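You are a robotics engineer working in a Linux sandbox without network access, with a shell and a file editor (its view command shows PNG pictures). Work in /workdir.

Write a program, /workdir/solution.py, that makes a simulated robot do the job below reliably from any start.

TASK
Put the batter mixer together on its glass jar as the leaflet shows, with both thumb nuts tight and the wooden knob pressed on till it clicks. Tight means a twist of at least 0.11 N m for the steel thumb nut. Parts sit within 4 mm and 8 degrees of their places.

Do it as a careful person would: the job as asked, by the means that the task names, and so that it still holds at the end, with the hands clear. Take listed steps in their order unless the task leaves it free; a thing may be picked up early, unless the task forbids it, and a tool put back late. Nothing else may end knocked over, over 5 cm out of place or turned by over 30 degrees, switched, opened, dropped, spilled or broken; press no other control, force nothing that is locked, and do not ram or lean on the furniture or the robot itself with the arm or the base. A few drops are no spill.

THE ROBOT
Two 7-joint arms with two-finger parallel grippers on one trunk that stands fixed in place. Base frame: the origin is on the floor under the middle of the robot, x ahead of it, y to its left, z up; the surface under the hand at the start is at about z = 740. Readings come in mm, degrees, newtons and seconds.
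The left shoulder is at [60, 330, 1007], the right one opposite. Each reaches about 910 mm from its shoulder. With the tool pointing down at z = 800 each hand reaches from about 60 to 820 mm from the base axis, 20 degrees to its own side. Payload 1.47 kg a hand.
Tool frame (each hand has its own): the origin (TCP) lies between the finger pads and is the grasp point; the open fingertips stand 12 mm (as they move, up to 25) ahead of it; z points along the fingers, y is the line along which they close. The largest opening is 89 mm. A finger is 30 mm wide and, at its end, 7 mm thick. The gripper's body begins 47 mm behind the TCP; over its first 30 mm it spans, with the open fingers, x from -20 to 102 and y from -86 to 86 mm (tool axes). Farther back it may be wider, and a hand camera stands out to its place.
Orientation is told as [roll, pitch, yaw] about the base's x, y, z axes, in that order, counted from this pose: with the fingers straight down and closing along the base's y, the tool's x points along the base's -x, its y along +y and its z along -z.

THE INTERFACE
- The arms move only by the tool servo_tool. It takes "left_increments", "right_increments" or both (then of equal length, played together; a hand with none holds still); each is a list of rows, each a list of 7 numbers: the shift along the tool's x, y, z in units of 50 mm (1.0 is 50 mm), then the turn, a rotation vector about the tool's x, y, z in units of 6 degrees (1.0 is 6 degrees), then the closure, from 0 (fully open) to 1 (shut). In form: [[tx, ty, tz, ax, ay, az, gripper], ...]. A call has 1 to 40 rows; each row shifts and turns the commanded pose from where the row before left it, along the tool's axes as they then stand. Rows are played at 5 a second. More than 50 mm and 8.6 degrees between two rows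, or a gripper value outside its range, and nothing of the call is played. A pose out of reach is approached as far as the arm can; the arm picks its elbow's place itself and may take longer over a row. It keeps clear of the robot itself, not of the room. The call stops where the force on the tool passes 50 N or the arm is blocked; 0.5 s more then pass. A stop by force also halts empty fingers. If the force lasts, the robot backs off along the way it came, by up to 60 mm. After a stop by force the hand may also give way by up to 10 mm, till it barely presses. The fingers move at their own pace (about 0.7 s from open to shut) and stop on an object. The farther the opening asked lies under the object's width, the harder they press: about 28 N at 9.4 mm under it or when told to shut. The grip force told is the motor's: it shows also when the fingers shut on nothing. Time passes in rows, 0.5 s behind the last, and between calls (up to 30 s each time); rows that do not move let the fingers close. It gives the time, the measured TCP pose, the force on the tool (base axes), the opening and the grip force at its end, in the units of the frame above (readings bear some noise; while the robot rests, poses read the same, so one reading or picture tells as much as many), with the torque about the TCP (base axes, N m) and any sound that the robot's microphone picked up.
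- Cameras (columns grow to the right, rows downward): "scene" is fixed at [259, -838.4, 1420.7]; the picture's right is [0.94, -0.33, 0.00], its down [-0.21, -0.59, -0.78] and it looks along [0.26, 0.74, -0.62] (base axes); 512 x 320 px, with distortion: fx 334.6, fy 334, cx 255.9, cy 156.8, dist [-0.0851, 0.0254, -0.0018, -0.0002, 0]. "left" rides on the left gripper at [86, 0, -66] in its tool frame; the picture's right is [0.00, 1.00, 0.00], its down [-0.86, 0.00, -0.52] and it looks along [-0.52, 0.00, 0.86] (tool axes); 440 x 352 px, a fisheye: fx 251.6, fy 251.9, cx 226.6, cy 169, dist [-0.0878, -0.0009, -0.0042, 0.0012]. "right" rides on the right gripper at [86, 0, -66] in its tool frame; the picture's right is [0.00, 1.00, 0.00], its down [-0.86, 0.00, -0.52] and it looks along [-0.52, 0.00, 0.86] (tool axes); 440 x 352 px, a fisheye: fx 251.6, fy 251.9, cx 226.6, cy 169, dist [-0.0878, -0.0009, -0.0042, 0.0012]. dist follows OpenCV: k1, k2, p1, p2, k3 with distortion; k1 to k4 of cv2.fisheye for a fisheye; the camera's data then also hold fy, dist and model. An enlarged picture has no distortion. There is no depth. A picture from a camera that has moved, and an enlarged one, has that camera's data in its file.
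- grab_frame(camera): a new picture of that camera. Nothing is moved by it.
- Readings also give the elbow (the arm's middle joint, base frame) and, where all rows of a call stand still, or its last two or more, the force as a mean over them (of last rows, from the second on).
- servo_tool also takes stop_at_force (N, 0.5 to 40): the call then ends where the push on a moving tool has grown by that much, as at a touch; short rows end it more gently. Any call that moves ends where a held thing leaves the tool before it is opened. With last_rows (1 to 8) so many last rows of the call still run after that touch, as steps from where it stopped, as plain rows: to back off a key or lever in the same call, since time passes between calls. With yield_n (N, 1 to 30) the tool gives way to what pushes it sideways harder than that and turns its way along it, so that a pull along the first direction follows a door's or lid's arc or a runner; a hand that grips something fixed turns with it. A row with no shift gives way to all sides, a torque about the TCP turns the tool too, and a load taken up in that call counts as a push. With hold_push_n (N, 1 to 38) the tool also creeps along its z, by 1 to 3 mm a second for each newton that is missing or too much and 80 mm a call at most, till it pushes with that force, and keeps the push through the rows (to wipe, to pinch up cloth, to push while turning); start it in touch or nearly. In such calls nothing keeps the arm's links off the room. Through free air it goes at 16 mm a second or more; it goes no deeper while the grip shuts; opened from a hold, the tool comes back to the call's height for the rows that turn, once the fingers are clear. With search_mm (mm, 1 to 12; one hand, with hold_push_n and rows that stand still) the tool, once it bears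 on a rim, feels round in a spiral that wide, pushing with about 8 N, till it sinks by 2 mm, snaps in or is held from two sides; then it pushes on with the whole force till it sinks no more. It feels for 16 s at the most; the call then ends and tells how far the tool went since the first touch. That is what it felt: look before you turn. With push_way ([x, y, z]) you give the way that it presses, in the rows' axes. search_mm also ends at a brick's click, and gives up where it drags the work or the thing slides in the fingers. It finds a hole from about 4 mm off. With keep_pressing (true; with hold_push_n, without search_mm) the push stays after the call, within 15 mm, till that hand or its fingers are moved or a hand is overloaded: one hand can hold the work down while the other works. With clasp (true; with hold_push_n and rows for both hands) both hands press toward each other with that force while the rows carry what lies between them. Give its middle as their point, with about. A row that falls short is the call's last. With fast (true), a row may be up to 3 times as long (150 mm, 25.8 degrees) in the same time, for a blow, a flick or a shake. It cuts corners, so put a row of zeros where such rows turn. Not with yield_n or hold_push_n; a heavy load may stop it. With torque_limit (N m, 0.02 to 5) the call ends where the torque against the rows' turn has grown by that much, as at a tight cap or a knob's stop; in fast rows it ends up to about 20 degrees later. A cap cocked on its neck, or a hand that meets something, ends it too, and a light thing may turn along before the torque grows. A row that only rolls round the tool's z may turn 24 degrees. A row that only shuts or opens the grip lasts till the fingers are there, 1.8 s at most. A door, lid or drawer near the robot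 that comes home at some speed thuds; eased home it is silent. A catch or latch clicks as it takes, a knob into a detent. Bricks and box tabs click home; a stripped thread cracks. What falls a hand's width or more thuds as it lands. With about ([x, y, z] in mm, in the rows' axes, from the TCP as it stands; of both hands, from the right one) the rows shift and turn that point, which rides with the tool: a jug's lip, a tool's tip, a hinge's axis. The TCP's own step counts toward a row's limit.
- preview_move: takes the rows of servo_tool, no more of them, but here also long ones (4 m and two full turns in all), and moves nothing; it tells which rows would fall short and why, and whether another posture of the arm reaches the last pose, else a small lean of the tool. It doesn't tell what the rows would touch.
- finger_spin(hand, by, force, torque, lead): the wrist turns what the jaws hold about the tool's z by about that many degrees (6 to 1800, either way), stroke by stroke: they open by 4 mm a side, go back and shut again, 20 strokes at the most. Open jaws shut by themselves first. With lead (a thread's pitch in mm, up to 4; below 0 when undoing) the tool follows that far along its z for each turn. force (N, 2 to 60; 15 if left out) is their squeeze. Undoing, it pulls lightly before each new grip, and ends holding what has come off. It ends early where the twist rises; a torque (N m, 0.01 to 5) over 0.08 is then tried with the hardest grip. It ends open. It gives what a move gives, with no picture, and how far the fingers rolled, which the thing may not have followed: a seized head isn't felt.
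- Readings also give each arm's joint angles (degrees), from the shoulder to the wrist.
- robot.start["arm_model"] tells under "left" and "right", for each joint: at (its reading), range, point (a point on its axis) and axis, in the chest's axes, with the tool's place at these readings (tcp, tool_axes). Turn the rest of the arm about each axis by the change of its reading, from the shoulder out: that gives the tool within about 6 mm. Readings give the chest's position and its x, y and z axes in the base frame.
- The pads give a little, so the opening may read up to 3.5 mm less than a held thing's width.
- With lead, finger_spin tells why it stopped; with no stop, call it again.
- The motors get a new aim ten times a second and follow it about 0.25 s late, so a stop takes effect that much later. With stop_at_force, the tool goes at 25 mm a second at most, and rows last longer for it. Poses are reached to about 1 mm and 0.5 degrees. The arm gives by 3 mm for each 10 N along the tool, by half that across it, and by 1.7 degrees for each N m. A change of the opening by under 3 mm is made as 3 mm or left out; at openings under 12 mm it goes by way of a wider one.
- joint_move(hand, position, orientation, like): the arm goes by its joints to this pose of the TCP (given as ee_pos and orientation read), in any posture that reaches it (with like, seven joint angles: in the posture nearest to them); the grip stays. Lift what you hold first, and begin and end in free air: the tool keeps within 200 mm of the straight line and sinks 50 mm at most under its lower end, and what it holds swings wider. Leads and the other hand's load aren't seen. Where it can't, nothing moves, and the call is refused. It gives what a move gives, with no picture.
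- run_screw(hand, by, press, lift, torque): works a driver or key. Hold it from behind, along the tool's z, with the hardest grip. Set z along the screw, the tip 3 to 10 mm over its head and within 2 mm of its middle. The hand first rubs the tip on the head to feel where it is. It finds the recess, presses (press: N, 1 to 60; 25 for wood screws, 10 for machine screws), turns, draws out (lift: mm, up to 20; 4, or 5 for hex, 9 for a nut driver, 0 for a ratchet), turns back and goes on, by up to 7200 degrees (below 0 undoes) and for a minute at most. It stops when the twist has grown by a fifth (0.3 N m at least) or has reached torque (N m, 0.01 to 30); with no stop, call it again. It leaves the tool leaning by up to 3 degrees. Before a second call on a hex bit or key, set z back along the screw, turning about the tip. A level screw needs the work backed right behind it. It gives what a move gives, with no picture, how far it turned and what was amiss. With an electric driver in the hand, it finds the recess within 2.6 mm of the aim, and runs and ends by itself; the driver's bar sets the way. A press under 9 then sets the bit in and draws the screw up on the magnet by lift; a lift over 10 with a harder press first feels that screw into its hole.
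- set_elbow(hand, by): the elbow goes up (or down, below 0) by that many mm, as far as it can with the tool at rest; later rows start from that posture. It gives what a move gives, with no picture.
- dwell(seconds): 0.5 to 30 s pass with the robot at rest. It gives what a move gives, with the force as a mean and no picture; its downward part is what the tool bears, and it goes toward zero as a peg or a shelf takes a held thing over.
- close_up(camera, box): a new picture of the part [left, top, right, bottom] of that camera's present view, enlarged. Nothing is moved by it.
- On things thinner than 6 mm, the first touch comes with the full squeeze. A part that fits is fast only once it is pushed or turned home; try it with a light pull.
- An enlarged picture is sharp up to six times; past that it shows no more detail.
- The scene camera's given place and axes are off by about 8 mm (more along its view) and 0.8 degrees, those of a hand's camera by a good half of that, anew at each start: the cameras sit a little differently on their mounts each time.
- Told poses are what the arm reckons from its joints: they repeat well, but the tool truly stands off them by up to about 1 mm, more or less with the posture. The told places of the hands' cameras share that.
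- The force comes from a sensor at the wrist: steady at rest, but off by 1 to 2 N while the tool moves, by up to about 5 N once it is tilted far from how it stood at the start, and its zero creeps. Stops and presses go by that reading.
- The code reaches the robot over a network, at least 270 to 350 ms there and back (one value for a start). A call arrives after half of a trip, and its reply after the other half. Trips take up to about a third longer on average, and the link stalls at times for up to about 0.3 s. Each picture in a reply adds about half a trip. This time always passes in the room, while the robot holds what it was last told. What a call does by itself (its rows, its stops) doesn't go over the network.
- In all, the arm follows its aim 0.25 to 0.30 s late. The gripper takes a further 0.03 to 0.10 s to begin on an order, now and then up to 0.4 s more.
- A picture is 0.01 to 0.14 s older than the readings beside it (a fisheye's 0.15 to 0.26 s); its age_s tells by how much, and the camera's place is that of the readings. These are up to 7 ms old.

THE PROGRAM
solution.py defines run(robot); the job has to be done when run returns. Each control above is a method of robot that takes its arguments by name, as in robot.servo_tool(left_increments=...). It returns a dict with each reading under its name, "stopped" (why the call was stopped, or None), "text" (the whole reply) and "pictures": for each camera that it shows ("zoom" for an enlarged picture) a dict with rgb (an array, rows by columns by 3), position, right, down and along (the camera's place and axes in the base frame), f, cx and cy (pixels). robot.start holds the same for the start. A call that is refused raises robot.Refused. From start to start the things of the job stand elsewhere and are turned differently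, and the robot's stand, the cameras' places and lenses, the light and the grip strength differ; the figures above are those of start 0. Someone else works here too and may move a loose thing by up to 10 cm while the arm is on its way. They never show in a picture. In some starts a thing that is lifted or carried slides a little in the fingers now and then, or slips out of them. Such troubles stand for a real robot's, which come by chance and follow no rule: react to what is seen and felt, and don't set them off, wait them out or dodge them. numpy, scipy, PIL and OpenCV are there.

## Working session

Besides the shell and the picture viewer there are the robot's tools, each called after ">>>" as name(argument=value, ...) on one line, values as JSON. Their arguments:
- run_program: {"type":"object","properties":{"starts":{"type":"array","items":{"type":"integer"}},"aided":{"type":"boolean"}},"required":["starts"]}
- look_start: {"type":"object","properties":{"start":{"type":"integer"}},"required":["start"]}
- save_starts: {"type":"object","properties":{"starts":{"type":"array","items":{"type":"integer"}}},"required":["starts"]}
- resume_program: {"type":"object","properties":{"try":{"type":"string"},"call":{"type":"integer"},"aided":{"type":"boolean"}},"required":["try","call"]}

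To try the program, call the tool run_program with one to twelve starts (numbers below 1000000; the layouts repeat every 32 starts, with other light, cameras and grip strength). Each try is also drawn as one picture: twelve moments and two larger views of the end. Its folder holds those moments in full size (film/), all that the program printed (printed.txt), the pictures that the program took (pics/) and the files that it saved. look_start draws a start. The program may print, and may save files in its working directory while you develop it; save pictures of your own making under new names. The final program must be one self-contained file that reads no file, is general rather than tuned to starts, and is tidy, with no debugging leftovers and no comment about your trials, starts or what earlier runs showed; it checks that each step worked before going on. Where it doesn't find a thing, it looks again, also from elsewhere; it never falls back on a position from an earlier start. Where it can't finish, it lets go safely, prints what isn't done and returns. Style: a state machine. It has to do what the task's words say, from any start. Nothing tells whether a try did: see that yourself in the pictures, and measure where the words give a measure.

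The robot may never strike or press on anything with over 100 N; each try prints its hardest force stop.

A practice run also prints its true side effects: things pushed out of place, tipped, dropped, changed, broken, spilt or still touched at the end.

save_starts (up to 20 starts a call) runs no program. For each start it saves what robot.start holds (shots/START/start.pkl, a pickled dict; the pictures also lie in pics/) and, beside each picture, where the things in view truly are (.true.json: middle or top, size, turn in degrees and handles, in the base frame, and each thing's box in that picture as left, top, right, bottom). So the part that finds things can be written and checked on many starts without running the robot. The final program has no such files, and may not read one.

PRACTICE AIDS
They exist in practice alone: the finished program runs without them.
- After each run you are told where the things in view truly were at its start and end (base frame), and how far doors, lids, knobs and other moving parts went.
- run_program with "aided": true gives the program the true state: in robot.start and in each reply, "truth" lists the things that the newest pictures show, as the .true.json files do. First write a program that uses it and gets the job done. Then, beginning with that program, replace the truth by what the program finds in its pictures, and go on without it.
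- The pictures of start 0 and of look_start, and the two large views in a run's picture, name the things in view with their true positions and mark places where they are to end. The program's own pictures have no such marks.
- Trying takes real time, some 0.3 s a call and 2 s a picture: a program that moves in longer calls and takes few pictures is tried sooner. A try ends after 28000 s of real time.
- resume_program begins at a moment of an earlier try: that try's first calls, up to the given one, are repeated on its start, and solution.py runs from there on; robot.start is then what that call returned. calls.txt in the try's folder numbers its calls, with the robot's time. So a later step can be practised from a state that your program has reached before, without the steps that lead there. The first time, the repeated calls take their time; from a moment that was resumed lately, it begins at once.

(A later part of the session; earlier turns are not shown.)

```bash
cd /workdir; cat src/43_world.py src/42_hand.py src/40_kin.py; cat dev/debug.py
```

```text
# ---------------------------------------------------------------- what stands where

TABLE_HEIGHT, SURVEY_DOUBT = 740.0, 6.0
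TRUNK = balls([-150, 0, 700], [-150, 0, 1500], 120, 10)


class Trouble(Exception):
    """A step did not work out as planned."""


class Lost(Trouble):
    """Something is not where it was thought to be."""


class Blocked(Trouble):
    """A hand finds no way to a pose."""


class Thing:
    """A part at a pose, which may be off by `doubt` mm."""

    def __init__(self, kind, T, doubt=0.0):
        self.kind, self.T, self.doubt = kind, T, doubt

    @property
    def core(self):
        return apply(self.T, self.kind.core)

    @property
    def cloud(self):
        return apply(self.T, self.kind.cloud)


class World:
    def __init__(self):
        self.table, self.board, self.sheet = TABLE_HEIGHT, None, np.zeros((0, 3))
        self.loose, self.built, self.arms, self.bumps = [], {}, [], []

    def inside_board(self, points):
        """How far inside the board's outline some points lie."""
        local = (points[..., :2] - self.board[:2, 3]) @ self.board[:2, :2]
        return (BOARD_HALF - np.abs(local)).min(-1)

    def support(self, points, margin=0.0):
        """Height of the board or the table under some points."""
        if self.board is None:
            return self.table + BOARD_THICK
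        return self.table + BOARD_THICK * (self.inside_board(points) > -margin)

    def headroom(self, points):
        """Height of some points over the board or the table."""
        return points[..., 2] - self.support(points, 3.0)

    def sunk(self, points):
        """How deep some points lie in the board or the table."""
        return float((self.support(points, -4.0) - points[..., 2]).max())

    def resting(self, kind, xy, R):
        """Pose of a part that rests with its core over xy."""
        T = pose([*xy, 0] - R @ kind.core, R)
        return shifted(T, Z * (self.support(np.array(xy)) - apply(T, kind.cloud)[:, 2].min()))

    def may_roll_off(self, thing):
        """Whether a thing is a knob that lies tipped over between the board and the table's near edge."""
        near = (thing.core - self.board[:3, 3]) @ self.board[:3, 0] < 5 - BOARD_HALF[0]
        return thing.kind.name == "knob" and near and 20 < angle(thing.T[:3, 2], Z) < 160

    def set_leaflet(self, T):
        if T is not None:
            ups, alongs = np.linspace(0, LEAFLET_HEIGHT, 34), np.linspace(-0.5, 0.5, 48) * LEAFLET_WIDTH
            self.sheet = apply(T, [[up, along, 0] for up in ups for along in alongs])

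    def things(self):
        return self.loose + list(self.built.values())

    def base(self):
        """The part by which the mixer's place is known."""
        return self.built.get("plate", self.built["jar"])

    def lid(self):
        """Points of the plate and of what sits on it."""
        return [point for thing in self.built.values() if "plate" in self.built
                for point in thing.cloud if point[2] > self.built["plate"].T[2, 3]]

    def move_mixer(self, move, doubt):
        """Move the base and what sits on it. What stands under it only slides and turns along."""
        base = self.base().T
        slide = levelled(move @ base) @ inv(levelled(base))
        for thing in self.built.values():
            thing.T, thing.doubt = (slide if thing.T[2, 3] < base[2, 3] - 20 else move) @ thing.T, doubt

    def top(self):
        """Height of the tallest thing, the leaflet aside."""
        return max([thing.cloud[:, 2].max() for thing in self.things()], default=self.table + 200)

    def free_spots(self, radius, count):
        """Places on the board with room for a part, well within reach of both arms."""
        grid = np.array(list(itertools.product(*[np.arange(-half, half, 10.0) for half in BOARD_HALF], [0])))
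        spots = apply(self.board, grid)[:, :2]
        taken = np.vstack([self.sheet] + [thing.cloud for thing in self.things()])
        room = np.minimum(cKDTree(taken[:, :2]).query(spots)[0], self.inside_board(spots) + 20) - radius
        reach = np.array([np.linalg.norm(spots - arm.chain.shoulder[:2], axis=1) for arm in self.arms])
        cost = np.maximum(65 - room, 0) / 10 + np.maximum(reach.max(0) - 560, 0) / 25 + 99 * (room < 18)
        found = []
        for _ in range(count):
            found.append((cost.min(), spots[cost.argmin()]))
            cost[np.linalg.norm(spots - found[-1][1], axis=1) < 70] = 999
        return found


class Obstacles:
    """What one arm has to keep clear of just now; with no arm named, what stays when the other one is away."""

    def __init__(self, world, arm, without=None):
        self.world = world
        groups = [(world.sheet, 7.0)] + [(points, 1.0) for points in world.bumps]
        groups += [(thing.cloud, thing.doubt) for thing in world.things() if thing is not without]
        self.robot = np.vstack([TRUNK] + [other.chain.column for other in world.arms])
        for other in world.arms:
            if arm is not None and other is not arm:
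                groups += [(apply(other.tool, hand(other.gap).points), 5.0), (other.load(other.tool), 1.0)]
                self.robot = np.vstack([self.robot, *other.chain.links(other.joints)])
        self.points = np.vstack([points for points, _ in groups])
        self.doubt = np.concatenate([np.full(len(points), doubt) for points, doubt in groups])
        self.tree = cKDTree(self.points)

    def from_hand(self, T, gap):
        """Least distance between the hand and the things; up to 30 mm."""
        local = apply(inv(T), self.points)
        near = (np.abs(local - [29, 0, -122]) < [120, 120, 180]).all(1)
        return float((hand(gap).distance(local[near]) - self.doubt[near]).min(initial=30))

    def under_hand(self, T, gap):
        return float(self.world.headroom(apply(T, hand(gap).points)).min())

    def from_points(self, points):
        """Least distance between some points and the things; up to 100 mm."""
        distance, index = self.tree.query(points, distance_upper_bound=100)
        near = np.isfinite(distance)
        return float((distance[near] - self.doubt[index[near]]).min(initial=100))


# ---------------------------------------------------------------- the hand's own shape

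FULL_GAP, PAD_HALF = 88.8, 15


def tip_length(gap):
    """How far the fingertips stand ahead of the TCP."""
    return float(np.interp(gap, [0, 8, 22, 36, 53, 71, 89], [24.2, 25, 25, 24.4, 22.4, 18.3, 12.3]))


class Hand:
    """One half of the hand as boxes in the tool frame, with the jaws at some gap."""

    def __init__(self, gap):
        h, t = gap / 2, tip_length(gap - 12)
        boxes = np.array([
            (-15, 15, h, h + 7, t - 7, t), (-15, 15, h, h + 14, t - 40, t - 7), (-15, 15, h, h + 22, t - 55, t - 38),
            (-16, 16, -1, min(h + 52, 88), -80, t - 52), (-24, 24, -1, 55, -77, -45), (-41, 41, -1, 55, -160, -74),
            (-59, -28, -1, 21, -120, -64), (66, 116, -1, 21, -104, -51), (30, 85, -1, 15, -125, -76),
            (-50, 50, -1, 50, -270, -160)], float)
        self.low, self.high = boxes[:, ::2], boxes[:, 1::2]
        grid = np.array(list(itertools.product(np.linspace(0, 1, 5), (0, 1), (0, 0.5, 1))))
        half = (self.low[:, None] + grid * (self.high - self.low)[:, None]).reshape(-1, 3)
        self.points = np.vstack([half, half * [1, -1, 1]])

    def distance(self, points):
        """Distance from the hand of each of some points in the tool frame."""
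        folded = np.column_stack([points[:, 0], np.abs(points[:, 1]), points[:, 2]])[:, None]
        outside = np.maximum(np.maximum(self.low - folded, folded - self.high), 0)
        return np.sqrt((outside ** 2).sum(2).min(1))


@functools.cache
def whole_hand(gap):
    return Hand(gap)


def hand(gap):
    return whole_hand(round(gap))


def fingertips(gap):
    """Points on the end faces of the fingers."""
    return [[x, side * (gap / 2 + y), tip_length(gap)] for x in range(-PAD_HALF, PAD_HALF + 1, 5)
            for side in (-1, 1) for y in (0, 7)]


@functools.cache
def finger_shape():
    return Shape(50).solid([square(1, z) * [2 * PAD_HALF + 2, 18, 1] + [0, 9, 0] for z in (-70, 0.7)])


def finger_screens(tool, gap):
    return [(finger_shape(), tool @ pose(R=turn(Z, side)) @ pose([0, gap / 2 + 0.6, tip_length(gap)]))
            for side in (0, 180)]


# ---------------------------------------------------------------- kinematics

def balls(start, end, radius, count):
    """A rod as so many rows of (x, y, z, radius)."""
    return np.column_stack([np.linspace(start, end, count), np.full(count, radius)])


def clearance(points, rods):
    """Least distance from some rods' balls to some points, or to other balls."""
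    return float(((cdist(points[:, :3], rods[:, :3]) - rods[:, 3]).min(1) - points[:, 3:].sum(1)).min(initial=np.inf))


class Chain:
    """Forward and inverse kinematics of one arm, from the robot's own description."""

    def __init__(self, model, chest):
        self.at = np.array(model["at"])
        self.low, self.high = np.array(model["range"]).T
        self.points = apply(chest, model["point"])
        self.axes = unit(np.array(model["axis"]) @ chest[:3, :3].T)
        self.tool = chest @ pose(model["tcp"], frame(model["tool_axes"][2], model["tool_axes"][0]))
        self.shoulder = self.points[1]
        self.span = norm(self.points[3] - self.shoulder) + norm(self.points[4] - self.points[3])
        self.wrist = apply(inv(self.tool), self.points[5])
        self.column = balls(self.shoulder - 270 * Z, self.shoulder, 110, 5)

    def forward(self, q):
        """Tool pose, and the joints' points and axes."""
        R, p = np.eye(3), np.zeros(3)
        points, axes = np.empty((7, 3)), np.empty((7, 3))
        for i, change in enumerate(np.radians(q - self.at)):
            points[i], axes[i] = R @ self.points[i] + p, R @ self.axes[i]
            R = R @ cv2.Rodrigues(self.axes[i] * change)[0]
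            p = points[i] - R @ self.points[i]
        return pose(p, R) @ self.tool, points, axes

    def links(self, q):
        """The upper arm, and the forearm with the wrist, as balls with the room that the robot keeps round them."""
        elbow, wrist, _, flange = self.forward(q)[1][3:]
        return balls(self.shoulder, elbow, 110, 5), np.vstack([balls(elbow, wrist, 70, 8), balls(wrist, flange, 55, 3)])

    def strain(self, q):
        """How awkward a posture is, and the slope of that."""
        easy = np.array([20, 10, 0, 95, 0, 75, 0])
        weight = np.array([0.3, 0.3, 0.8, 0.3, 0.3, 0.3, 0.1]) / 90 ** 2
        over = np.maximum(q - self.high + 35, 0) - np.maximum(self.low + 35 - q, 0)
        cost = weight @ (q - easy) ** 2 + over @ over / 25 ** 2
        return cost, 2 * weight * (q - easy) + 2 * over / 25 ** 2

    def slack(self, T):
        """How much farther the arm could stretch at a pose of the tool."""
        x, y, z = apply(inv(T), self.shoulder)
        return self.span - np.hypot(np.hypot(x, y) - norm(self.wrist[:2]), z - self.wrist[2])

    def descend(self, T, q, relax=True):
        """Posture for T found from q, or None. With relax the elbow is eased on the way."""
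        q = np.array(q, float)
        for step in range(60):
            now, points, axes = self.forward(q)
            error = np.r_[(T[:3, 3] - now[:3, 3]) / 300,
                          cv2.Rodrigues(T[:3, :3] @ now[:3, :3].T)[0].ravel()]
            J = np.vstack([np.cross(axes, now[:3, 3] - points).T / 300, axes.T])
            back = J.T @ np.linalg.inv(J @ J.T + (1e-4 + 0.02 * min(error @ error, 1)) * np.eye(6))
            dq = np.degrees(back @ error)
            if relax and step < 40:
                dq -= np.clip((np.eye(7) - back @ J) @ self.strain(q)[1] * 1500, -6, 6)
            if norm(error) < 1e-3 and np.abs(dq).max() < 0.3:
                return q
            q = np.clip(q + dq * min(1, 25 / np.abs(dq).max()), self.low + 4, self.high - 4)
        return None

    def postures(self, T):
        """Postures that reach T with the elbow up."""
        wrist = T[:3, 3] - 200 * T[:3, 2] - self.shoulder
        swing = bearing(wrist) * self.axes[0, 2]
        found = []
        for roll, bend in ((0, 75), (70, 75), (-70, 75), (0, -40)):
            q = np.array([swing, 15, 0, 95, roll, bend, 0], float)
            now = self.forward(q)
            spin = bearing(now[0][:3, :3].T @ T[:3, 0]) * np.sign(now[2][6] @ now[0][:3, 2])
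            for q[6] in {np.clip(spin, -160, 160), np.clip(spin - 360 * np.sign(spin), -160, 160)}:
                if abs(wrap(q[6] - spin)) < 60:
                    end = self.descend(T, q)
                    if end is not None and all(np.abs(end - f).max() > 15 for f in found):
                        found.append(end)
        return [q for q in found if self.forward(q)[1][3, 2] > self.shoulder[2] + 20]




# ======== dev layer
import pickle, os, time, sys, traceback, json
np.set_printoptions(precision=2, suppress=True, linewidth=200)
N = dict(calls=0, fit=0, t0=time.time())
JOB = [None]
LOG = open('log.txt', 'w')
def log(*a): print(*a, file=LOG, flush=True)
_call = Link.call
def call(self, control, **kw):
    try: s = _call(self, control, **kw)
    except Trouble as t: log('   refused', t); raise
    N['calls'] += 1
    r = self.reply
    snd = r.get('sound') or r.get('sounds')
    extra = {k: v for k, v in kw.items() if 'increments' not in k and k not in ('position', 'orientation', 'like', 'box', 'camera')}
    if s or control not in ('servo_tool', 'close_up') or extra or 'heard' in r['text']:
        h = kw.get('hand') or ('left' if 'left_increments' in kw else 'right')
        log(f"   #{N['calls']} {control} {h} {extra} pos {np.array(r[h+'_ee_pos'])} F {np.array(r[h+'_force'])} M {np.array(r[h+'_wrist_torque'])} gap {r[h+'_finger_gap']} stop={s}",
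            [l for l in r['text'].split('\n') if 'heard' in l or 'olled' in l])
    N['last'] = r['text']
    if CFG.get('text') and control in CFG['text']: log(r['text'])
    for k in [k for k in r if 'times;' in k or 'stopped in' in k]: del r[k]
    return s
Link.call = call
_go = Arm.go
def go(self, T, gap=None):
    t = time.time()
    try: _go(self, T, gap)
    except Blocked as b:
        log(f"   #{N['calls']} blocked {self.name} {b} from {self.tool[:3, 3]} to {T[:3, 3]} {T[:3, 2]} {T[:3, 0]}"); dump(JOB[0], 'blocked', (self.name, T)); raise
Arm.go = go
_ln = Arm.line
def line(self, *a, **k):
    s = _ln(self, *a, **k); T = a[-1]; e = self.tool[:3, 3] - self.aim[:3, 3]
    if norm(e) > 1.8 or turn_between(self.tool, self.aim) > .7: log(f"   #{N['calls']} off {self.name} {e} {turn_between(self.tool, self.aim):.1f} at {T[:3, 3]}", [l[:200] for l in N['last'].split('\n') if 'reach' in l or 'would' in l], self.joints if norm(e) > 8 else '')
    return s
Arm.line = line
def overlay(tag, views, kind, T, a):
    N['fit'] += 1
    ims = []
    for v in views[:3]:
        im = v.rgb.copy()
        for u in v.visible(kind.shape, T)[1]: im[int(round(u[1])), int(round(u[0]))] = (255, 0, 0) if 'red' not in kind.name else (0, 255, 255)
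        ims.append(cv2.resize(im, (440, 440)))
    os.makedirs('fit', exist_ok=True)
    cv2.imwrite(f"fit/{N['fit']:03d}.jpg", np.hstack(ims)[:, :, ::-1], [1, 92])
def wrap_fit(f):
    def g(views, kind, x, *a, **k):
        t = time.time(); score, T = f(views, kind, x, *a, **k)
        who = sys._getframe(1).f_code.co_name
        if sys._getframe(2).f_code.co_name in ('examine', 'track_held') or who == 'track_held': return score, T
        overlay(who, views, kind, T, score)
        d = ''
        if isinstance(x, Prior):
            A = x.about[:3, :3]; d = f" d {(apply(T, kind.core) - apply(x.T, kind.core)) @ A} r {rotvec(T[:3, :3] @ x.T[:3, :3].T) @ A}"
        log(f"  fit{N['fit']} {who} {views[0].name[0]} {kind.name} a={score:.2f} core {apply(T, kind.core)} tilt {angle(T[:3, 2], Z):.1f} yaw {bearing(T[:3, 0]):.1f}{d}")
        if CFG.get('keep', 1): pickle.dump((f.__name__, who, [(v.name, dict(rgb=cv2.imencode('.png', v.rgb)[1], **v.lens), v.told, v.camera, [(NAMES.get(id(s), 'finger'), at) for s, at in v.screens]) for v in views], kind.name, x if not isinstance(x, Prior) else (x.T, x.spread, x.about), a, k, score, T), open(f"fit/{N['fit']:03d}.pkl", 'wb'))
        return score, T
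    return g
_track = track
NAMES = {id(k.shape): n for n, k in kit().items()}
recognise, track, seek = wrap_fit(recognise), wrap_fit(track), wrap_fit(seek)
_rl = recognise_level
def recognise_level(view, kind, c):
    global track
    keep, track = track, _track
    try: return wrap_fit(lambda V, k, c: _rl(V[0], k, c))([view], kind, c)
    finally: track = keep
_th = track_held
def track_held(view, kind, E, pads):
    score, T = _th(view, kind, E, pads); overlay('', [view], kind, T, score); A = pads[:3, :3]
    log(f"  fit{N['fit']} held {view.name[0]} {kind.name} a={score:.2f} core {apply(T, kind.core)} d {(apply(T @ inv(E), pads[:3, 3]) - pads[:3, 3]) @ A} r {rotvec(T[:3, :3] @ E[:3, :3].T) @ A}")
    v = view; pickle.dump(('held', '', [(v.name, dict(rgb=cv2.imencode('.png', v.rgb)[1], **v.lens), v.told, v.camera, [(NAMES.get(id(s), 'finger'), at) for s, at in v.screens])], kind.name, E, (pads,), {}, score, T), open(f"fit/{N['fit']:03d}.pkl", 'wb'))
    return score, T
_cal = calibrate
def calibrate(kind, S):
    D, z, T, s = _cal(kind, S); log('  calibrated', len(S), D[:3, 3], rotvec(D[:3, :3]), np.degrees(z), T[:3, 3], 'stray %.2f' % s, 'a=%.2f' % agreement([x[0] for x in S], kind.shape, T)); return D, z, T, s
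_pp = plan_pick
def plan_pick(world, arms, thing, *a):
    t = time.time(); p = _pp(world, arms, thing, *a)
    if p: T = thing.T @ p[2].T; log(f"  plan {p[1].name} cost {p[0]:.1f} gcost {p[2].cost:.1f} tilt {angle(T[:3, 2], -Z):.0f} side {bearing(T[:3, 0]):.0f} pitch {angle(p[2].T[:3, 2], -Z):.0f} g {p[2].T[:3, 3]} room {Obstacles(world, None, thing).from_hand(T, p[3]):.1f} open {p[3] - p[2].width:.0f} {time.time() - t:.1f}s")
    else: log(f'  plan none {time.time() - t:.1f}s')
    return p
_ts = Job.take_stock
def take_stock(self):
    pickle.dump({t: (v.name, dict(rgb=cv2.imencode('.png', v.rgb)[1], **v.lens), v.told, v.camera, []) for t, v in self.views.items()}, open(f'survey{self.surveys}.pkl', 'wb'))
    _ts(self)
    log('  stock', '; '.join(f'{t.kind.name} {t.core[0]:.0f},{t.core[1]:.0f}' for t in self.world.things()), 'board', self.world.board[:3, 3], 'leaf', len(self.world.sheet) and self.world.sheet[24])
Job.take_stock = take_stock
class P(pickle.Pickler):
    def persistent_id(self, o):
        if isinstance(o, Kind): return ('kind', o.name)
        if isinstance(o, Step): return ('step', o.label)
        if isinstance(o, Link): return ('link', 0)
        if isinstance(o, Job): return ('job', 0)
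        if isinstance(o, type) and globals().get(o.__name__) is o: return ('cls', o.__name__)
class U(pickle.Unpickler):
    def persistent_load(self, i):
        return {'kind': lambda: kit()[i[1]], 'step': lambda: [s for s in STEPS if s.label == i[1]][0], 'link': lambda: JOB[0].link, 'job': lambda: JOB[0], 'cls': lambda: globals()[i[1]]}[i[0]]()
def dump(self, name, extra=None):
    os.makedirs('state', exist_ok=True)
    keep = [a.postures for a in self.arms]
    for a in self.arms: a.postures = {}
    self.extra = extra
    with open(f"state/{N['calls']}_{name}.pkl", 'wb') as f: P(f).dump((name, {**self.__dict__, 'views': {}}, {k: v for k, v in self.link.reply.items() if k != 'pictures'}, N['fit']))
    for a, k in zip(self.arms, keep): a.postures = k
_adv = Job.advance
def advance(self, state):
    name = state.__name__; label = self.todo[0].label if self.todo else 'end'
    log(f"== #{N['calls']} t={self.link.reply['time_s']:.0f} real={time.time() - N['t0']:.0f} {label}: {name}")
    dump(self, name)
    if CFG.get('stop') in (f'{label}:{name}', label): return None
    if CFG.get('fake') and name == 'fit' and not N.get('faked'):
        if 'fake' not in N: N['fake'] = np.random.default_rng(int(abs(self.world.built['jar'].core[:2]).sum()))
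        if len(self.world.built) > 1 and N['fake'].random() < 0.18:
            N['faked'] = True; d = heading(N['fake'].random() * 360) * (30 + 50 * N['fake'].random()); c = self.world.built['jar'].core
            self.world.move_mixer(pose(c + d, turn(Z, N['fake'].normal(0, 15))) @ pose(-c), 0.0); self.site = self.world.base().core[:2]; log('   FAKE SHIFT', d)
    if CFG.get('hook') and CFG['hook'][0] == f'{label}:{name}':
        exec(open(CFG['hook'][1]).read(), globals()); return hook(self)
    return _adv(self, state)
Job.advance = advance
_rec = Job.recover
def recover(self, t):
    N['troubles'] = N.get('troubles', 0) + 1
    log('!! ', [f.name for f in traceback.extract_tb(t.__traceback__)][1:], t)
    if N['troubles'] > CFG.get('troubles', 99): return None
    return _rec(self, t)
Job.recover = recover
def run(robot):
    if CFG.get('resume'):
        job = JOB[0] = Job.__new__(Job); job.link = Link(robot)
        name, d, reply, N['fit'] = U(open(CFG['resume'], 'rb')).load()
        job.fastened = job.site = job.gauged = None; job.doubts = job.parked = 0; job.views = {}; job.__dict__.update(d); job.world.__dict__.setdefault('bumps', []); job.link.reply = {**reply, **robot.start}
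        N['calls'] = int(os.path.basename(CFG['resume']).split('_')[0])
        if CFG.get('patch'): exec(CFG['patch'])
        state = getattr(job, CFG.get('state') or name)
        while state is not None: state = job.advance(state)
    else:
        JOB[0] = Job(robot); JOB[0].run()
```

```bash
cd /workdir; cat src/30_vision.py src/25_parts.py
```

```text
# ---------------------------------------------------------------- vision

STRAY = 0.25


def camera_pose(picture):
    R = np.column_stack([picture["right"], picture["down"], picture["along"]])
    return pose(picture["position"], frame(R[:, 2], R[:, 0]))


def lens_project(lens, q):
    """Pixels of points, given in the camera's frame, through a picture's lens."""
    x, y = q[..., 0] / q[..., 2], q[..., 1] / q[..., 2]
    if lens.get("model") == "fisheye":
        r = np.hypot(x, y) + 1e-9
        t = np.arctan(r)
        scale = t * (1 + sum(k * t ** (2 * i + 2) for i, k in enumerate(lens["dist"]))) / r
        x, y = x * scale, y * scale
    return np.stack([lens["cx"] + lens["f"] * x, lens["cy"] + lens.get("fy", lens["f"]) * y], axis=-1)


def sample(image, pixels):
    pixels = np.asarray(pixels, np.float32)
    return cv2.remap(image, pixels[..., 0], pixels[..., 1], cv2.INTER_LINEAR, borderMode=cv2.BORDER_REPLICATE)


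def tones(rgb):
    """Brightness, red against green and yellow against blue, on a scale that shadows only shift."""
    log = np.log(cv2.GaussianBlur(rgb.astype(np.float32), (0, 0), 0.9) + 20)
    return log @ np.float32([[0.33, 0.9, 0.5], [0.33, -0.9, 0.5], [0.33, 0, -1]])


def slopes(tone):
    dx, dy = cv2.Sobel(tone, cv2.CV_32F, 1, 0, scale=0.125), cv2.Sobel(tone, cv2.CV_32F, 0, 1, scale=0.125)
    return dx, dy, float(np.median(np.sqrt((dx ** 2 + dy ** 2).sum(2))))


def edge_maps(tone, spread):
    """For each of eight directions, from 0 to 1, whether an edge lies across it within `spread` pixels."""
    dx, dy, grain = slopes(tone)
    total = (dx ** 2 + dy ** 2).sum(2) + 1e-12
    disc = cv2.getStructuringElement(cv2.MORPH_ELLIPSE, (2 * spread + 1,) * 2)
    maps = []
    for a in np.arange(8, dtype=np.float32) * np.float32(np.pi / 8):
        across = ((dx * np.cos(a) + dy * np.sin(a)) ** 2).sum(2)
        strength = across / (across + min(0.008 + 2.5 * grain, 0.035) ** 2) * (across / total) ** 3
        maps.append(cv2.GaussianBlur(cv2.dilate(strength, disc), (0, 0), 0.4 + 0.5 * spread))
    return np.array(maps)


def stencil(pixels, normals, count):
    """(direction, row, column) of some edge points, picked so that no one direction outweighs the rest."""
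    ways = np.round(np.arctan2(normals[:, 1], normals[:, 0]) / (np.pi / 8)).astype(int) % 8
    share = np.cumsum(np.bincount(ways, minlength=8)[ways] ** -0.5)
    picked = np.searchsorted(share, (np.arange(count) + 0.5) / count * share[-1])
    return np.column_stack([ways[picked], np.round(pixels[picked, ::-1]).astype(int)])


def slide(maps, points, height, width):
    """Mean of the maps under a stencil, for each shift of it over a window."""
    total = np.zeros((height, width), np.uint16)
    for layer, row, column in points:
        total += maps[layer, row:row + height, column:column + width]
    return total / np.float32(255 * len(points))


class View:
    """An enlarged picture with the place of its camera, and the things that are in the way."""

    def __init__(self, picture, name, told, correction, screens=()):
        self.name, self.rgb = name, picture["rgb"]
        self.lens = {key: picture[key] for key in ("f", "cx", "cy")}
        self.told, self.screens = told, list(screens)
        self.camera = self.told @ correction
        self.tone = tones(self.rgb)
        self.dx, self.dy, self.grain = slopes(self.tone)

    @property
    def eye(self):
        return self.camera[:3, 3]

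    def project(self, points):
        return lens_project(self.lens, apply(inv(self.camera), points))

    def ray(self, pixel):
        pixel = np.asarray(pixel, float)
        flat = (pixel - [self.lens["cx"], self.lens["cy"]]) / self.lens["f"]
        return unit(np.concatenate([flat, np.ones(flat.shape[:-1] + (1,))], axis=-1) @ self.camera[:3, :3].T)

    def on_level(self, pixel, z):
        ray = self.ray(pixel)
        return self.eye + ray * (z - self.eye[2]) / ray[..., 2:]

    def scale(self, point):
        """Pixels per millimetre at a point."""
        return self.lens["f"] / apply(inv(self.camera), point)[2]

    def inside(self, pixels, margin=3):
        return ((pixels > margin) & (pixels < np.array(self.rgb.shape[1::-1]) - 1 - margin)).all(-1)

    def visible(self, shape, T):
        """Edge points of a shape at T that this view shows: places, pixels and normals in the picture."""
        eye = apply(inv(T), self.eye)
        edges = shape.edges[shape.outline(eye)]
        edges = edges[~shape.hides(eye, edges[:, 0])]
        points = apply(T, edges[:, 0])
        keep = self.inside(self.project(points))
        for screen, at in self.screens:
            keep &= ~screen.hides(apply(inv(at), self.eye), apply(inv(at), points))
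        points, along = points[keep], edges[keep, 1] @ T[:3, :3].T
        pixels = self.project(points)
        tangents = unit(self.project(points + 0.1 * along) - pixels)
        return points, pixels, tangents[:, ::-1] * [1, -1]

    def edge_profile(self, pixels, normals, reach):
        """Strength of the picture's edges across each normal, at whole pixels from -reach to reach."""
        steps = np.arange(-reach, reach + 1)[None, :, None]
        at = pixels[:, None] + steps * normals[:, None]
        side = normals[:, None, ::-1] * [1.2, -1.2]
        dx = (sample(self.dx, at - side) + sample(self.dx, at + side)) / 2
        dy = (sample(self.dy, at - side) + sample(self.dy, at + side)) / 2
        nx, ny = normals[:, 0, None, None], normals[:, 1, None, None]
        across, along = ((dx * nx + dy * ny) ** 2).sum(2), ((dy * nx - dx * ny) ** 2).sum(2)
        return np.sqrt(across) * (across / (across + along + 1e-12)) ** 2

    def match(self, pixels, normals, reach):
        """Offset along each normal to the likeliest edge within reach, and the trust in it."""
        steps = int(np.ceil(reach)) + 2
        profile = self.edge_profile(pixels, normals, steps)
        left, middle, right = profile[:, :-2], profile[:, 1:-1], profile[:, 2:]
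        offsets = np.arange(1 - steps, steps) + 0.5 * (right - left) / np.maximum(2 * middle - left - right, 1e-9)
        trust = middle ** 2 / (middle ** 2 + (0.008 + 2.5 * self.grain) ** 2) * (middle > left) * (middle >= right)
        best = (trust * np.sqrt(middle) * np.exp(-(np.minimum(np.abs(offsets), 99) / reach) ** 2)).argmax(1)
        rows = np.arange(len(best))
        return np.clip(offsets[rows, best], -steps, steps), trust[rows, best]


def twist(step, about):
    """Small motion from (shift, turn in radians) about a point."""
    R = cv2.Rodrigues(np.array(step[3:], float))[0]
    return pose(about + step[:3] - R @ about, R)


def edge_terms(view, shape, T, reach):
    """Misfit in mm of the visible edge points, their weights, the points and the misfit's direction."""
    points, pixels, normals = view.visible(shape, T)
    if len(points) < 4:
        return np.zeros(0), np.zeros(0), np.zeros((0, 3)), np.zeros((0, 3))
    scale, firm = view.scale(T[:3, 3]), 0.3 / max(0.15, reach / 2) ** 2
    reach = max(reach * scale, 1.6)
    offsets, trust = view.match(pixels, normals, reach)
    local = apply(inv(view.camera), points)
    slope = np.column_stack([normals, -(normals * local[:, :2]).sum(1) / local[:, 2]])
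    slope = slope * (view.lens["f"] / local[:, 2:] / scale) @ view.camera[:3, :3].T
    return offsets / scale, firm * trust / (1 + (offsets / (0.5 * reach)) ** 2) ** 2, points, slope


def agreement(views, shape, T, strays=None):
    """Share of the visible edge points that lie on an edge of the pictures."""
    hits = []
    for i, view in enumerate(views):
        _, pixels, normals = view.visible(shape, T if strays is None else shifted(T, strays[i]))
        if len(pixels):
            offsets, trust = view.match(pixels, normals, 2.5)
            hits.append(trust * np.exp(-(offsets / max(1.2, 0.25 * view.scale(T[:3, 3]))) ** 2))
    hits = np.concatenate(hits or [[]])
    return float(hits.sum() / (len(hits) + 10))


class Prior:
    """What is known of a pose T beforehand: six spreads, in mm and degrees, along and about the axes of `about`."""

    def __init__(self, T, spread, about=None):
        self.T, self.spread, self.about = T, np.array(spread, float), T if about is None else about

    def terms(self, T):
        """Firmness of the prior, and the motion about its point that would bring T onto it."""
        axes, point, move = np.kron(np.eye(2), self.about[:3, :3]), self.about[:3, 3], self.T @ inv(T)
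        firm = axes @ np.diag(np.r_[self.spread[:3], np.radians(self.spread[3:])] ** -2.0) @ axes.T
        return firm, np.r_[apply(move, point) - point, np.radians(rotvec(move[:3, :3]))]


def refine(views, shape, T, reaches, prior=None):
    """(agreement, pose) at which a shape lies on the edges of the views; each camera's place may stray a little."""
    strays = np.zeros((len(views), 3))
    steady = (STRAY if len(views) > 1 else 0.01) ** -2
    for reach in reaches:
        pivot = apply(T, shape.middle) if prior is None else prior.about[:3, 3]
        H = np.diag([0.3 / reach ** 2] * 3 + [60 / reach ** 2] * 3 + [steady] * strays.size)
        g = np.r_[np.zeros(6), -steady * strays.ravel()]
        for i, view in enumerate(views):
            misfit, weight, points, slope = edge_terms(view, shape, shifted(T, strays[i]), reach)
            J = np.zeros((len(misfit), len(g)))
            J[:, :6], J[:, 6 + 3 * i:9 + 3 * i] = np.hstack([slope, np.cross(points - pivot, slope)]), slope
            H, g = H + J.T @ (J * weight[:, None]), g + J.T @ (weight * misfit)
        if prior is not None:
            firm, off = prior.terms(T)
            H[:6, :6] += firm
            g[:6] += firm @ off
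        step = np.linalg.solve(H, g)
        T, strays = twist(step[:6], pivot) @ T, strays + step[6:].reshape(-1, 3)
    return agreement(views, shape, T, strays), T


def sweep(views, shape, core, rotations, centre, span, keep, axes=np.eye(3)):
    """The best few of the poses with these rotations whose core lies within span of centre, along three axes."""
    pitch = max(0.7, float(np.prod(span) / 700) ** (1 / 3))
    grid = list(itertools.product(*[np.arange(-(s // pitch), s // pitch + 1) * pitch for s in span])) @ axes.T
    sheets = []
    for view in views:
        zoom = min(1.0, 1.5 / pitch / view.scale(centre))
        tone = cv2.resize(view.tone, None, fx=zoom, fy=zoom, interpolation=cv2.INTER_AREA)
        moves = np.round((view.project(centre + grid) - view.project(centre)) * zoom).astype(int)
        pad = int(np.abs(moves).max()) + 1
        maps = np.pad(edge_maps(tone, 1), ((0, 0), (pad, pad + 1), (pad, pad + 1)), constant_values=0.1)
        sheets.append((view, zoom, pad, (maps * 255).astype(np.uint8), moves + pad))
    found = []
    for R in rotations:
        T, score = pose(centre - R @ core, R), np.zeros(len(grid))
        for view, zoom, pad, maps, moves in sheets:
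            _, pixels, normals = view.visible(shape, T)
            if len(pixels) > 10:
                fit = slide(maps, stencil((pixels + 0.5) * zoom - 0.5, normals, 80), 2 * pad + 1, 2 * pad + 1)
                score += fit[moves[:, 1], moves[:, 0]]
        found.append((score.max(), shifted(T, grid[score.argmax()])))
    return [T for _, T in sorted(found, key=lambda f: -f[0])[:keep]]


def best_fit(views, shape, starts, reaches, prior=None):
    """(agreement, pose) of the best of the fits from several starts."""
    return max((refine(views, shape, T, reaches, prior) for T in starts), key=first)


def best_spin(views, kind, T):
    """Fit from a pose that is right but for the turn about the part's axis."""
    turned = [T @ pose(R=turn(Z, spin)) for spin in kind.spins]
    turned.sort(key=lambda S: -agreement(views, kind.shape, S))
    return best_fit(views, kind.shape, turned[:4], (0.8, 0.6, 0.5, 0.4, 0.3))


def track(views, kind, prior, reach=2.0, turns=(np.eye(3),)):
    """(agreement, pose) of a part that is within `reach` of where it is expected, after one of some turns."""
    starts = [prior.T @ pose(R=R) for R in turns]
    return best_fit(views, kind.shape, starts, np.geomspace(reach, 0.35, 7), prior)


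def seek(views, kind, prior, turns, span=(3, 3, 4)):
    """As track, for a part that may be farther off."""
    starts = sweep(views, kind.shape, kind.core, [prior.T[:3, :3] @ R for R in turns], apply(prior.T, kind.core), span, 4)
    return best_fit(views, kind.shape, [prior.T, *starts], np.geomspace(1.5, 0.35, 8), prior)


def recognise(views, kind, centre, span, rotations=None):
    """(agreement, pose) of a part that lies near a place, in any of its usual ways or about at one of some rotations."""
    rotations = rotations or [R @ turn(Z, phase) for R in kind.lies for phase in kind.phases]
    starts = sweep(views, kind.shape, kind.core, rotations, centre, span, 8)
    fits = [refine(views, kind.shape, T, (3, 2, 2, 1.5, 1, 1, 0.7)) for T in starts]
    fits.sort(key=lambda fit: -fit[0])
    return max((best_spin(views, kind, T) for _, T in fits[:2]), key=first)


def recognise_level(view, kind, centre):
    """As recognise, for a part that lies level, seen by a camera whose distance from it is not known well."""
    places = [centre + depth * unit(centre - view.eye) for depth in range(-28, 15, 7)]
    starts = [T for place in places for T in sweep([view], kind.shape, kind.core, kind.lies, place, (18, 18, 0), 2)]
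    return max((track([view], kind, Prior(T, (20, 20, 20, 0.4, 0.4, 20)), 3) for T in starts), key=first)


def identify(views, kind, centre, span=(14, 14, 16)):
    """As recognise, but one of the board's wooden stands does not pass for the knob."""
    score, T = recognise(views, kind, centre, span)
    if kind.name == "knob":
        score -= 2 * max(0, recognise(views, kit()["stand"], centre, span)[0] - score)
    return score, T


def scrutinise(views, kind, centre):
    """As identify, but a part that shows only in part is also tried tipped to all sides, as on an edge."""
    score, T = identify(views, kind, centre)
    if 0.35 * kind.clear < score < 1.2 * kind.clear and kind.name != "knob":
        tips = [turn(heading(side), tip) for tip in (14, 28) for side in range(0, 360, 30)]
        rotations = [tip @ T[:3, :3] @ turn(Z, spin) for tip in tips for spin in (0, -7, 7, 180)]
        return max((score, T), recognise(views, kind, apply(T, kind.core), (8, 8, 10), rotations), key=first)
    return score, T


def track_held(view, kind, expected, pads):
    """(agreement, pose) of a part in the jaws, where it may have slid along the pads or swung about them."""
    score, T = track([view], kind, Prior(expected, (0.5, 0.15, 0.4, 0.15, 1, 1), pads))
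    swings = [turn(pads[:3, 1], swing) @ expected[:3, :3] @ turn(Z, spin) for swing in range(-40, 41, 4) for spin in (0, -3, 3)]
    pivot = apply(inv(expected), pads[:3, 3])
    starts = [S for depth in (0, 6, 12)
              for S in sweep([view], kind.shape, pivot, swings, apply(pads, [0, 0, depth]), (12, 0, 5), 2, pads[:3, :3])]
    slid = max((track([view], kind, Prior(S, (3, 0.15, 3, 0.15, 4, 2), pads), 3) for S in [T, *starts]), key=first)
    return slid if slid[0] > 1.2 * score else (score, T)


def bend(joints, turns):
    """How the hand moves when an arm's joints, given as points and axes, turn by small angles in radians."""
    points, axes = joints
    return twist(np.r_[turns @ np.cross(points, axes), turns @ axes], np.zeros(3))


def calibrate(kind, sightings):
    """Corrections for a camera's place on its mount and for the zeros of its arm's joints, and a thing's pose.

    sightings: for many views of that thing, the view, the arm's joints and the pose that the thing seems to have.
    Also gives how far the worst view then still strays.
    """
    T, correction, zeros, size = sightings[0][2], np.eye(4), np.zeros(7), 19 + 3 * len(sightings)
    firm = np.r_[[1e-3] * 3, [1] * 3, [4.0 ** -2] * 3, [0.008 ** -2] * 3, [0.0035 ** -2] * 7, [STRAY ** -2] * (size - 19)]
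    strays = np.array([apply(T, kind.core) - apply(seen, kind.core) for _, _, seen in sightings])
    for reach in (2, 2, 1.5, 1, 0.7, 0.5, 0.5, 0.4):
        H = np.diag(firm)
        g = -firm * np.r_[np.zeros(6), correction[:3, 3], np.radians(rotvec(correction[:3, :3])), zeros, strays.ravel()]
        for i, (view, joints, _) in enumerate(sightings):
            view.camera = shifted(bend(joints, zeros) @ view.told @ correction, strays[i])
            misfit, weight, points, slope = edge_terms(view, kind.shape, T, reach)
            R, J = view.camera[:3, :3], np.zeros((len(misfit), size))
            J[:, :6] = np.hstack([slope, np.cross(points - T[:3, 3], slope)])
            J[:, 6:12] = -np.hstack([slope @ R, np.cross(points - view.eye, slope) @ R])
            J[:, 12:19] = -np.column_stack([np.cross(points - point, slope) @ axis for point, axis in zip(*joints)])
            J[:, 19 + 3 * i:22 + 3 * i] = -slope
            H, g = H + J.T @ (J * weight[:, None]), g + J.T @ (weight * misfit)
        step = np.linalg.solve(H, g)
        T, correction = twist(step[:6], T[:3, 3]) @ T, correction @ twist(step[6:12], np.zeros(3))
        zeros, strays = zeros + step[12:19], strays + step[19:].reshape(-1, 3)
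    return correction, zeros, T, float(np.abs(strays).max())

# ---------------------------------------------------------------- the kit (mm)
# Each part has its origin in the middle of its underside and z along the way it goes on.
# The jar and the plate share their x and y: the bridge runs along x, the beaters stand at -y.

SHAFTS = ((-26, -16), (26, -16))
POSTS = ((-50, 9), (50, 9))
AXLE = (0, 9)
JAR_HEIGHT, SOCKET_TOP, SOCKET_FLOOR = 110, 24, 8
PLATE_TOP, SPACER_TOP, AXLE_TOP, STUD_TOP = 6, 19, 28, 40
BRIDGE_THICK, NUT_THICK, GEAR_THICK = 8, 14, 12
HUB_TOP, RED_TOP = 38, 54
CRANK_ARM, CRANK_THICK, CRANK_PIN_TOP = 23, 14, 30
BEATER_LENGTH, KNOB_HEIGHT, NUT_WIDTH, NUT_COLLAR, THREAD_PITCH = 126, 36, 26.1, 4, 1.0
BRASS_TEETH, BRASS_PHASE, RED_TEETH, RED_PHASE = 14, 7.7, 28, 3.8
BOARD_THICK, BOARD_HALF = 12, np.array([170, 430])
LEAFLET_WIDTH, LEAFLET_HEIGHT, LEAFLET_LEAN = 420, 297, 27


def jar_shape():
    shape = Shape(2.5)
    for at in SHAFTS:
        shape.round([(8, 6), (8, SOCKET_TOP)], at, caps=(False, True)).hole(ring(5.2, SOCKET_TOP, at, 20))
    for radius, z in ((60.9, JAR_HEIGHT), (55.8, JAR_HEIGHT), (61.7, 7.5)):
        shape.hole(ring(radius, z, n=64))
    return shape


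def beater_shape():
    shape = Shape(2).round([(1, 0), (2.9, 2), (2.9, 18)], n=12, caps=(True, False))
    shape.round([(4.4, 18), (4.4, 107.2)], n=12)
    shape.solid([square(5.9, 107.2), square(5.9, 121.3), square(2.4, BEATER_LENGTH)], caps=(False, True))
    loop = np.array([[3.8, 0, 21.5], [14, 0, 23.6], [18.6, 0, 27], [20.1, 0, 31.7], [20.1, 0, 59.2], [3.8, 0, 80]])
    for quarter in range(4):
        shape.wire(loop @ turn(Z, 90 * quarter).T, 1.35)
    return shape


def bridge_outline(z):
    return slot(-48.8, 48.8, 14, z)


def plate_shape(bridged=False):
    shape = Shape(2.5).solid([ring(63, 0), ring(63, PLATE_TOP)], True)
    if bridged:
        shape.solid([bridge_outline(SPACER_TOP + z) + [*AXLE, 0] for z in (0, BRIDGE_THICK)], True)
    for at in SHAFTS:
        shape.hole(ring(4.8, PLATE_TOP, at, 20))
    for at in POSTS:
        shape.round([(7, PLATE_TOP), (7, SPACER_TOP)], at, 20, (False, True))
        shape.round([(3, SPACER_TOP), (3, STUD_TOP - 1.5), (2, STUD_TOP)], at, 12, (False, True))
    return shape.round([(5, PLATE_TOP), (5, AXLE_TOP - 1.5), (3.5, AXLE_TOP)], AXLE, 16, (False, True))


def brass_shape():
    shape = Shape(1.2).solid([teeth(BRASS_TEETH, 10.5, 12.7, 2.7, 1.2, z, BRASS_PHASE) for z in (0, GEAR_THICK)], True)
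    return shape.hole(square(6.8, GEAR_THICK)).hole(square(6.8, 0), -Z)


def red_shape():
    shape = Shape(1.8).solid([teeth(RED_TEETH, 22.6, 24.7, 3.1, 1.3, z, RED_PHASE) for z in (0, GEAR_THICK)], True)
    shape.round([(9, GEAR_THICK), (9, HUB_TOP - 1.2), (8, HUB_TOP)], n=32, caps=(False, True))
    return shape.solid([square(10, HUB_TOP), square(10, RED_TOP - 3), square(7, RED_TOP)], caps=(False, True))


def bridge_shape():
    shape = Shape(2).solid([bridge_outline(z) for z in (0, BRIDGE_THICK)], True)
    for x, _ in POSTS:
        shape.hole(ring(3.55, BRIDGE_THICK, (x, 0), 16))
    return shape.hole(ring(9.6, BRIDGE_THICK, n=32))


def nut_shape():
    shape = Shape(1.2).solid([ring(13.5, z, n=12) for z in (NUT_COLLAR, NUT_THICK)])
    shape.round([(7, 0), (7, NUT_COLLAR)], caps=(True, False))
    return shape.hole(ring(3.83, NUT_THICK, n=12)).hole(ring(3.83, 0, n=12), -Z)


def crank_shape():
    shape = Shape(1.5).solid([slot(-23.9, 23.9, 11, z) for z in (0, CRANK_THICK)], True)
    shape.hole(square(10.25, CRANK_THICK, (-CRANK_ARM, 0)))
    return shape.round([(3, CRANK_THICK), (3, CRANK_PIN_TOP - 1.2), (2, CRANK_PIN_TOP)], (CRANK_ARM, 0), 16, (False, True))


def knob_shape():
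    return Shape(1.5).round([(9, 0), (9, 17), (12.5, 21), (12.5, 31), (8, KNOB_HEIGHT)], n=32)


def stand_shape():
    return Shape(1.5).round([(12, 0), (12, 16)], n=32).hole(ring(4.6, 16, n=16))


def rails_shape():
    """The two rails on which the bridge is laid out, in the bridge's frame."""
    shape = Shape(2)
    for x in (-28, 28):
        shape.solid([square(1, z) * [5, 36, 1] + [x, 0, 0] for z in (-8, 0)])
    return shape


def drum(radius):
    """A gear's wheel without its teeth."""
    return Shape(1.5).round([(radius, 0), (radius, GEAR_THICK)], n=32)


def attitudes(tilts, bearings, spins=(0,)):
    """Rotations that tip z by each tilt towards each of so many bearings, after each spin about z."""
    return [turn(Z, 360 * i / bearings) @ turn(Y, tilt) @ turn(Z, spin)
            for tilt in tilts for i in range(bearings if tilt % 180 else 1) for spin in spins]


class Kind:
    """What is known of one kind of part.

    core: height of its middle on its own axis. lies: the ways in which it is looked for.
    plain: its shape as seen from afar. phases, spins: turns about its axis for a first and a last fit.
    bulk: points that its edges leave out. clear: the agreement with a picture from which it counts as seen.
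    """

    def __init__(self, name, shape, colour, core, lies, plain=None, phases=(0,), spins=(0,), bulk=(), clear=0.42):
        self.name, self.shape, self.colour, self.lies = name, shape, colour, lies
        self.plain, self.phases, self.spins, self.clear = plain or shape, phases, spins, clear
        self.core = np.array([0.0, 0.0, core])
        points = np.vstack([shape.edges[:, 0], *bulk])
        self.cloud = points[np.unique(np.round(points / 2.5), axis=0, return_index=True)[1]]
        self.radius = float(np.linalg.norm(self.cloud - self.core, axis=1).max())


@functools.cache
def kit():
    level = attitudes([0], 1, range(0, 360, 6))
    any_side = attitudes([0, 180], 1) + attitudes([20, 160], 8) + attitudes([40, 60, 80, 100, 120, 140], 18)
    one_side = attitudes([0], 1) + attitudes([20], 8) + attitudes([40, 60, 85], 18)
    brass_pitch, red_pitch = 360 / BRASS_TEETH, 360 / RED_TEETH
    kinds = [
        Kind("jar", jar_shape(), "green", 12, level, clear=0.3,
             bulk=[ring(61, z, n=64) for z in range(0, JAR_HEIGHT, 8)]),
        Kind("plate", plate_shape(), "grey", 6, level,
             bulk=[ring(r, PLATE_TOP, n=r) for r in range(8, 60, 8)] + [ring(55, -5.5)]),
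        Kind("red gear", red_shape(), "red", 9, one_side, drum(23.7).round([(9, GEAR_THICK), (9, HUB_TOP)]),
             np.arange(3) * red_pitch / 3, np.arange(7) * red_pitch),
        Kind("bridge", bridge_shape(), "green", 4, level[:30]),
        Kind("crank", crank_shape(), "green", 9,
             [turn(Z, yaw) @ turn(Y, tilt) for yaw in range(0, 360, 10) for tilt in (0, 22, -22)]),
        Kind("brass gear", brass_shape(), "yellow", 6, one_side, drum(12),
             np.arange(4) * brass_pitch / 4, np.arange(7) * brass_pitch),
        Kind("beater", beater_shape(), "grey", 63, attitudes([92, 106], 72, (0, 45)), spins=range(0, 90, 15), clear=0.34),
        Kind("thumb nut", nut_shape(), "grey", 8, any_side, spins=range(0, 30, 6)),
        Kind("knob", knob_shape(), "wood", 20,
             attitudes([0, 180], 1) + attitudes([25], 8) + attitudes([50, 80, 110], 24)),
        Kind("stand", stand_shape(), "wood", 12, level[:1]),
        Kind("rails", rails_shape(), None, -4, ()),
        Kind("bridged plate", plate_shape(True), None, 6, level),
    ]
    return {kind.name: kind for kind in kinds}
```

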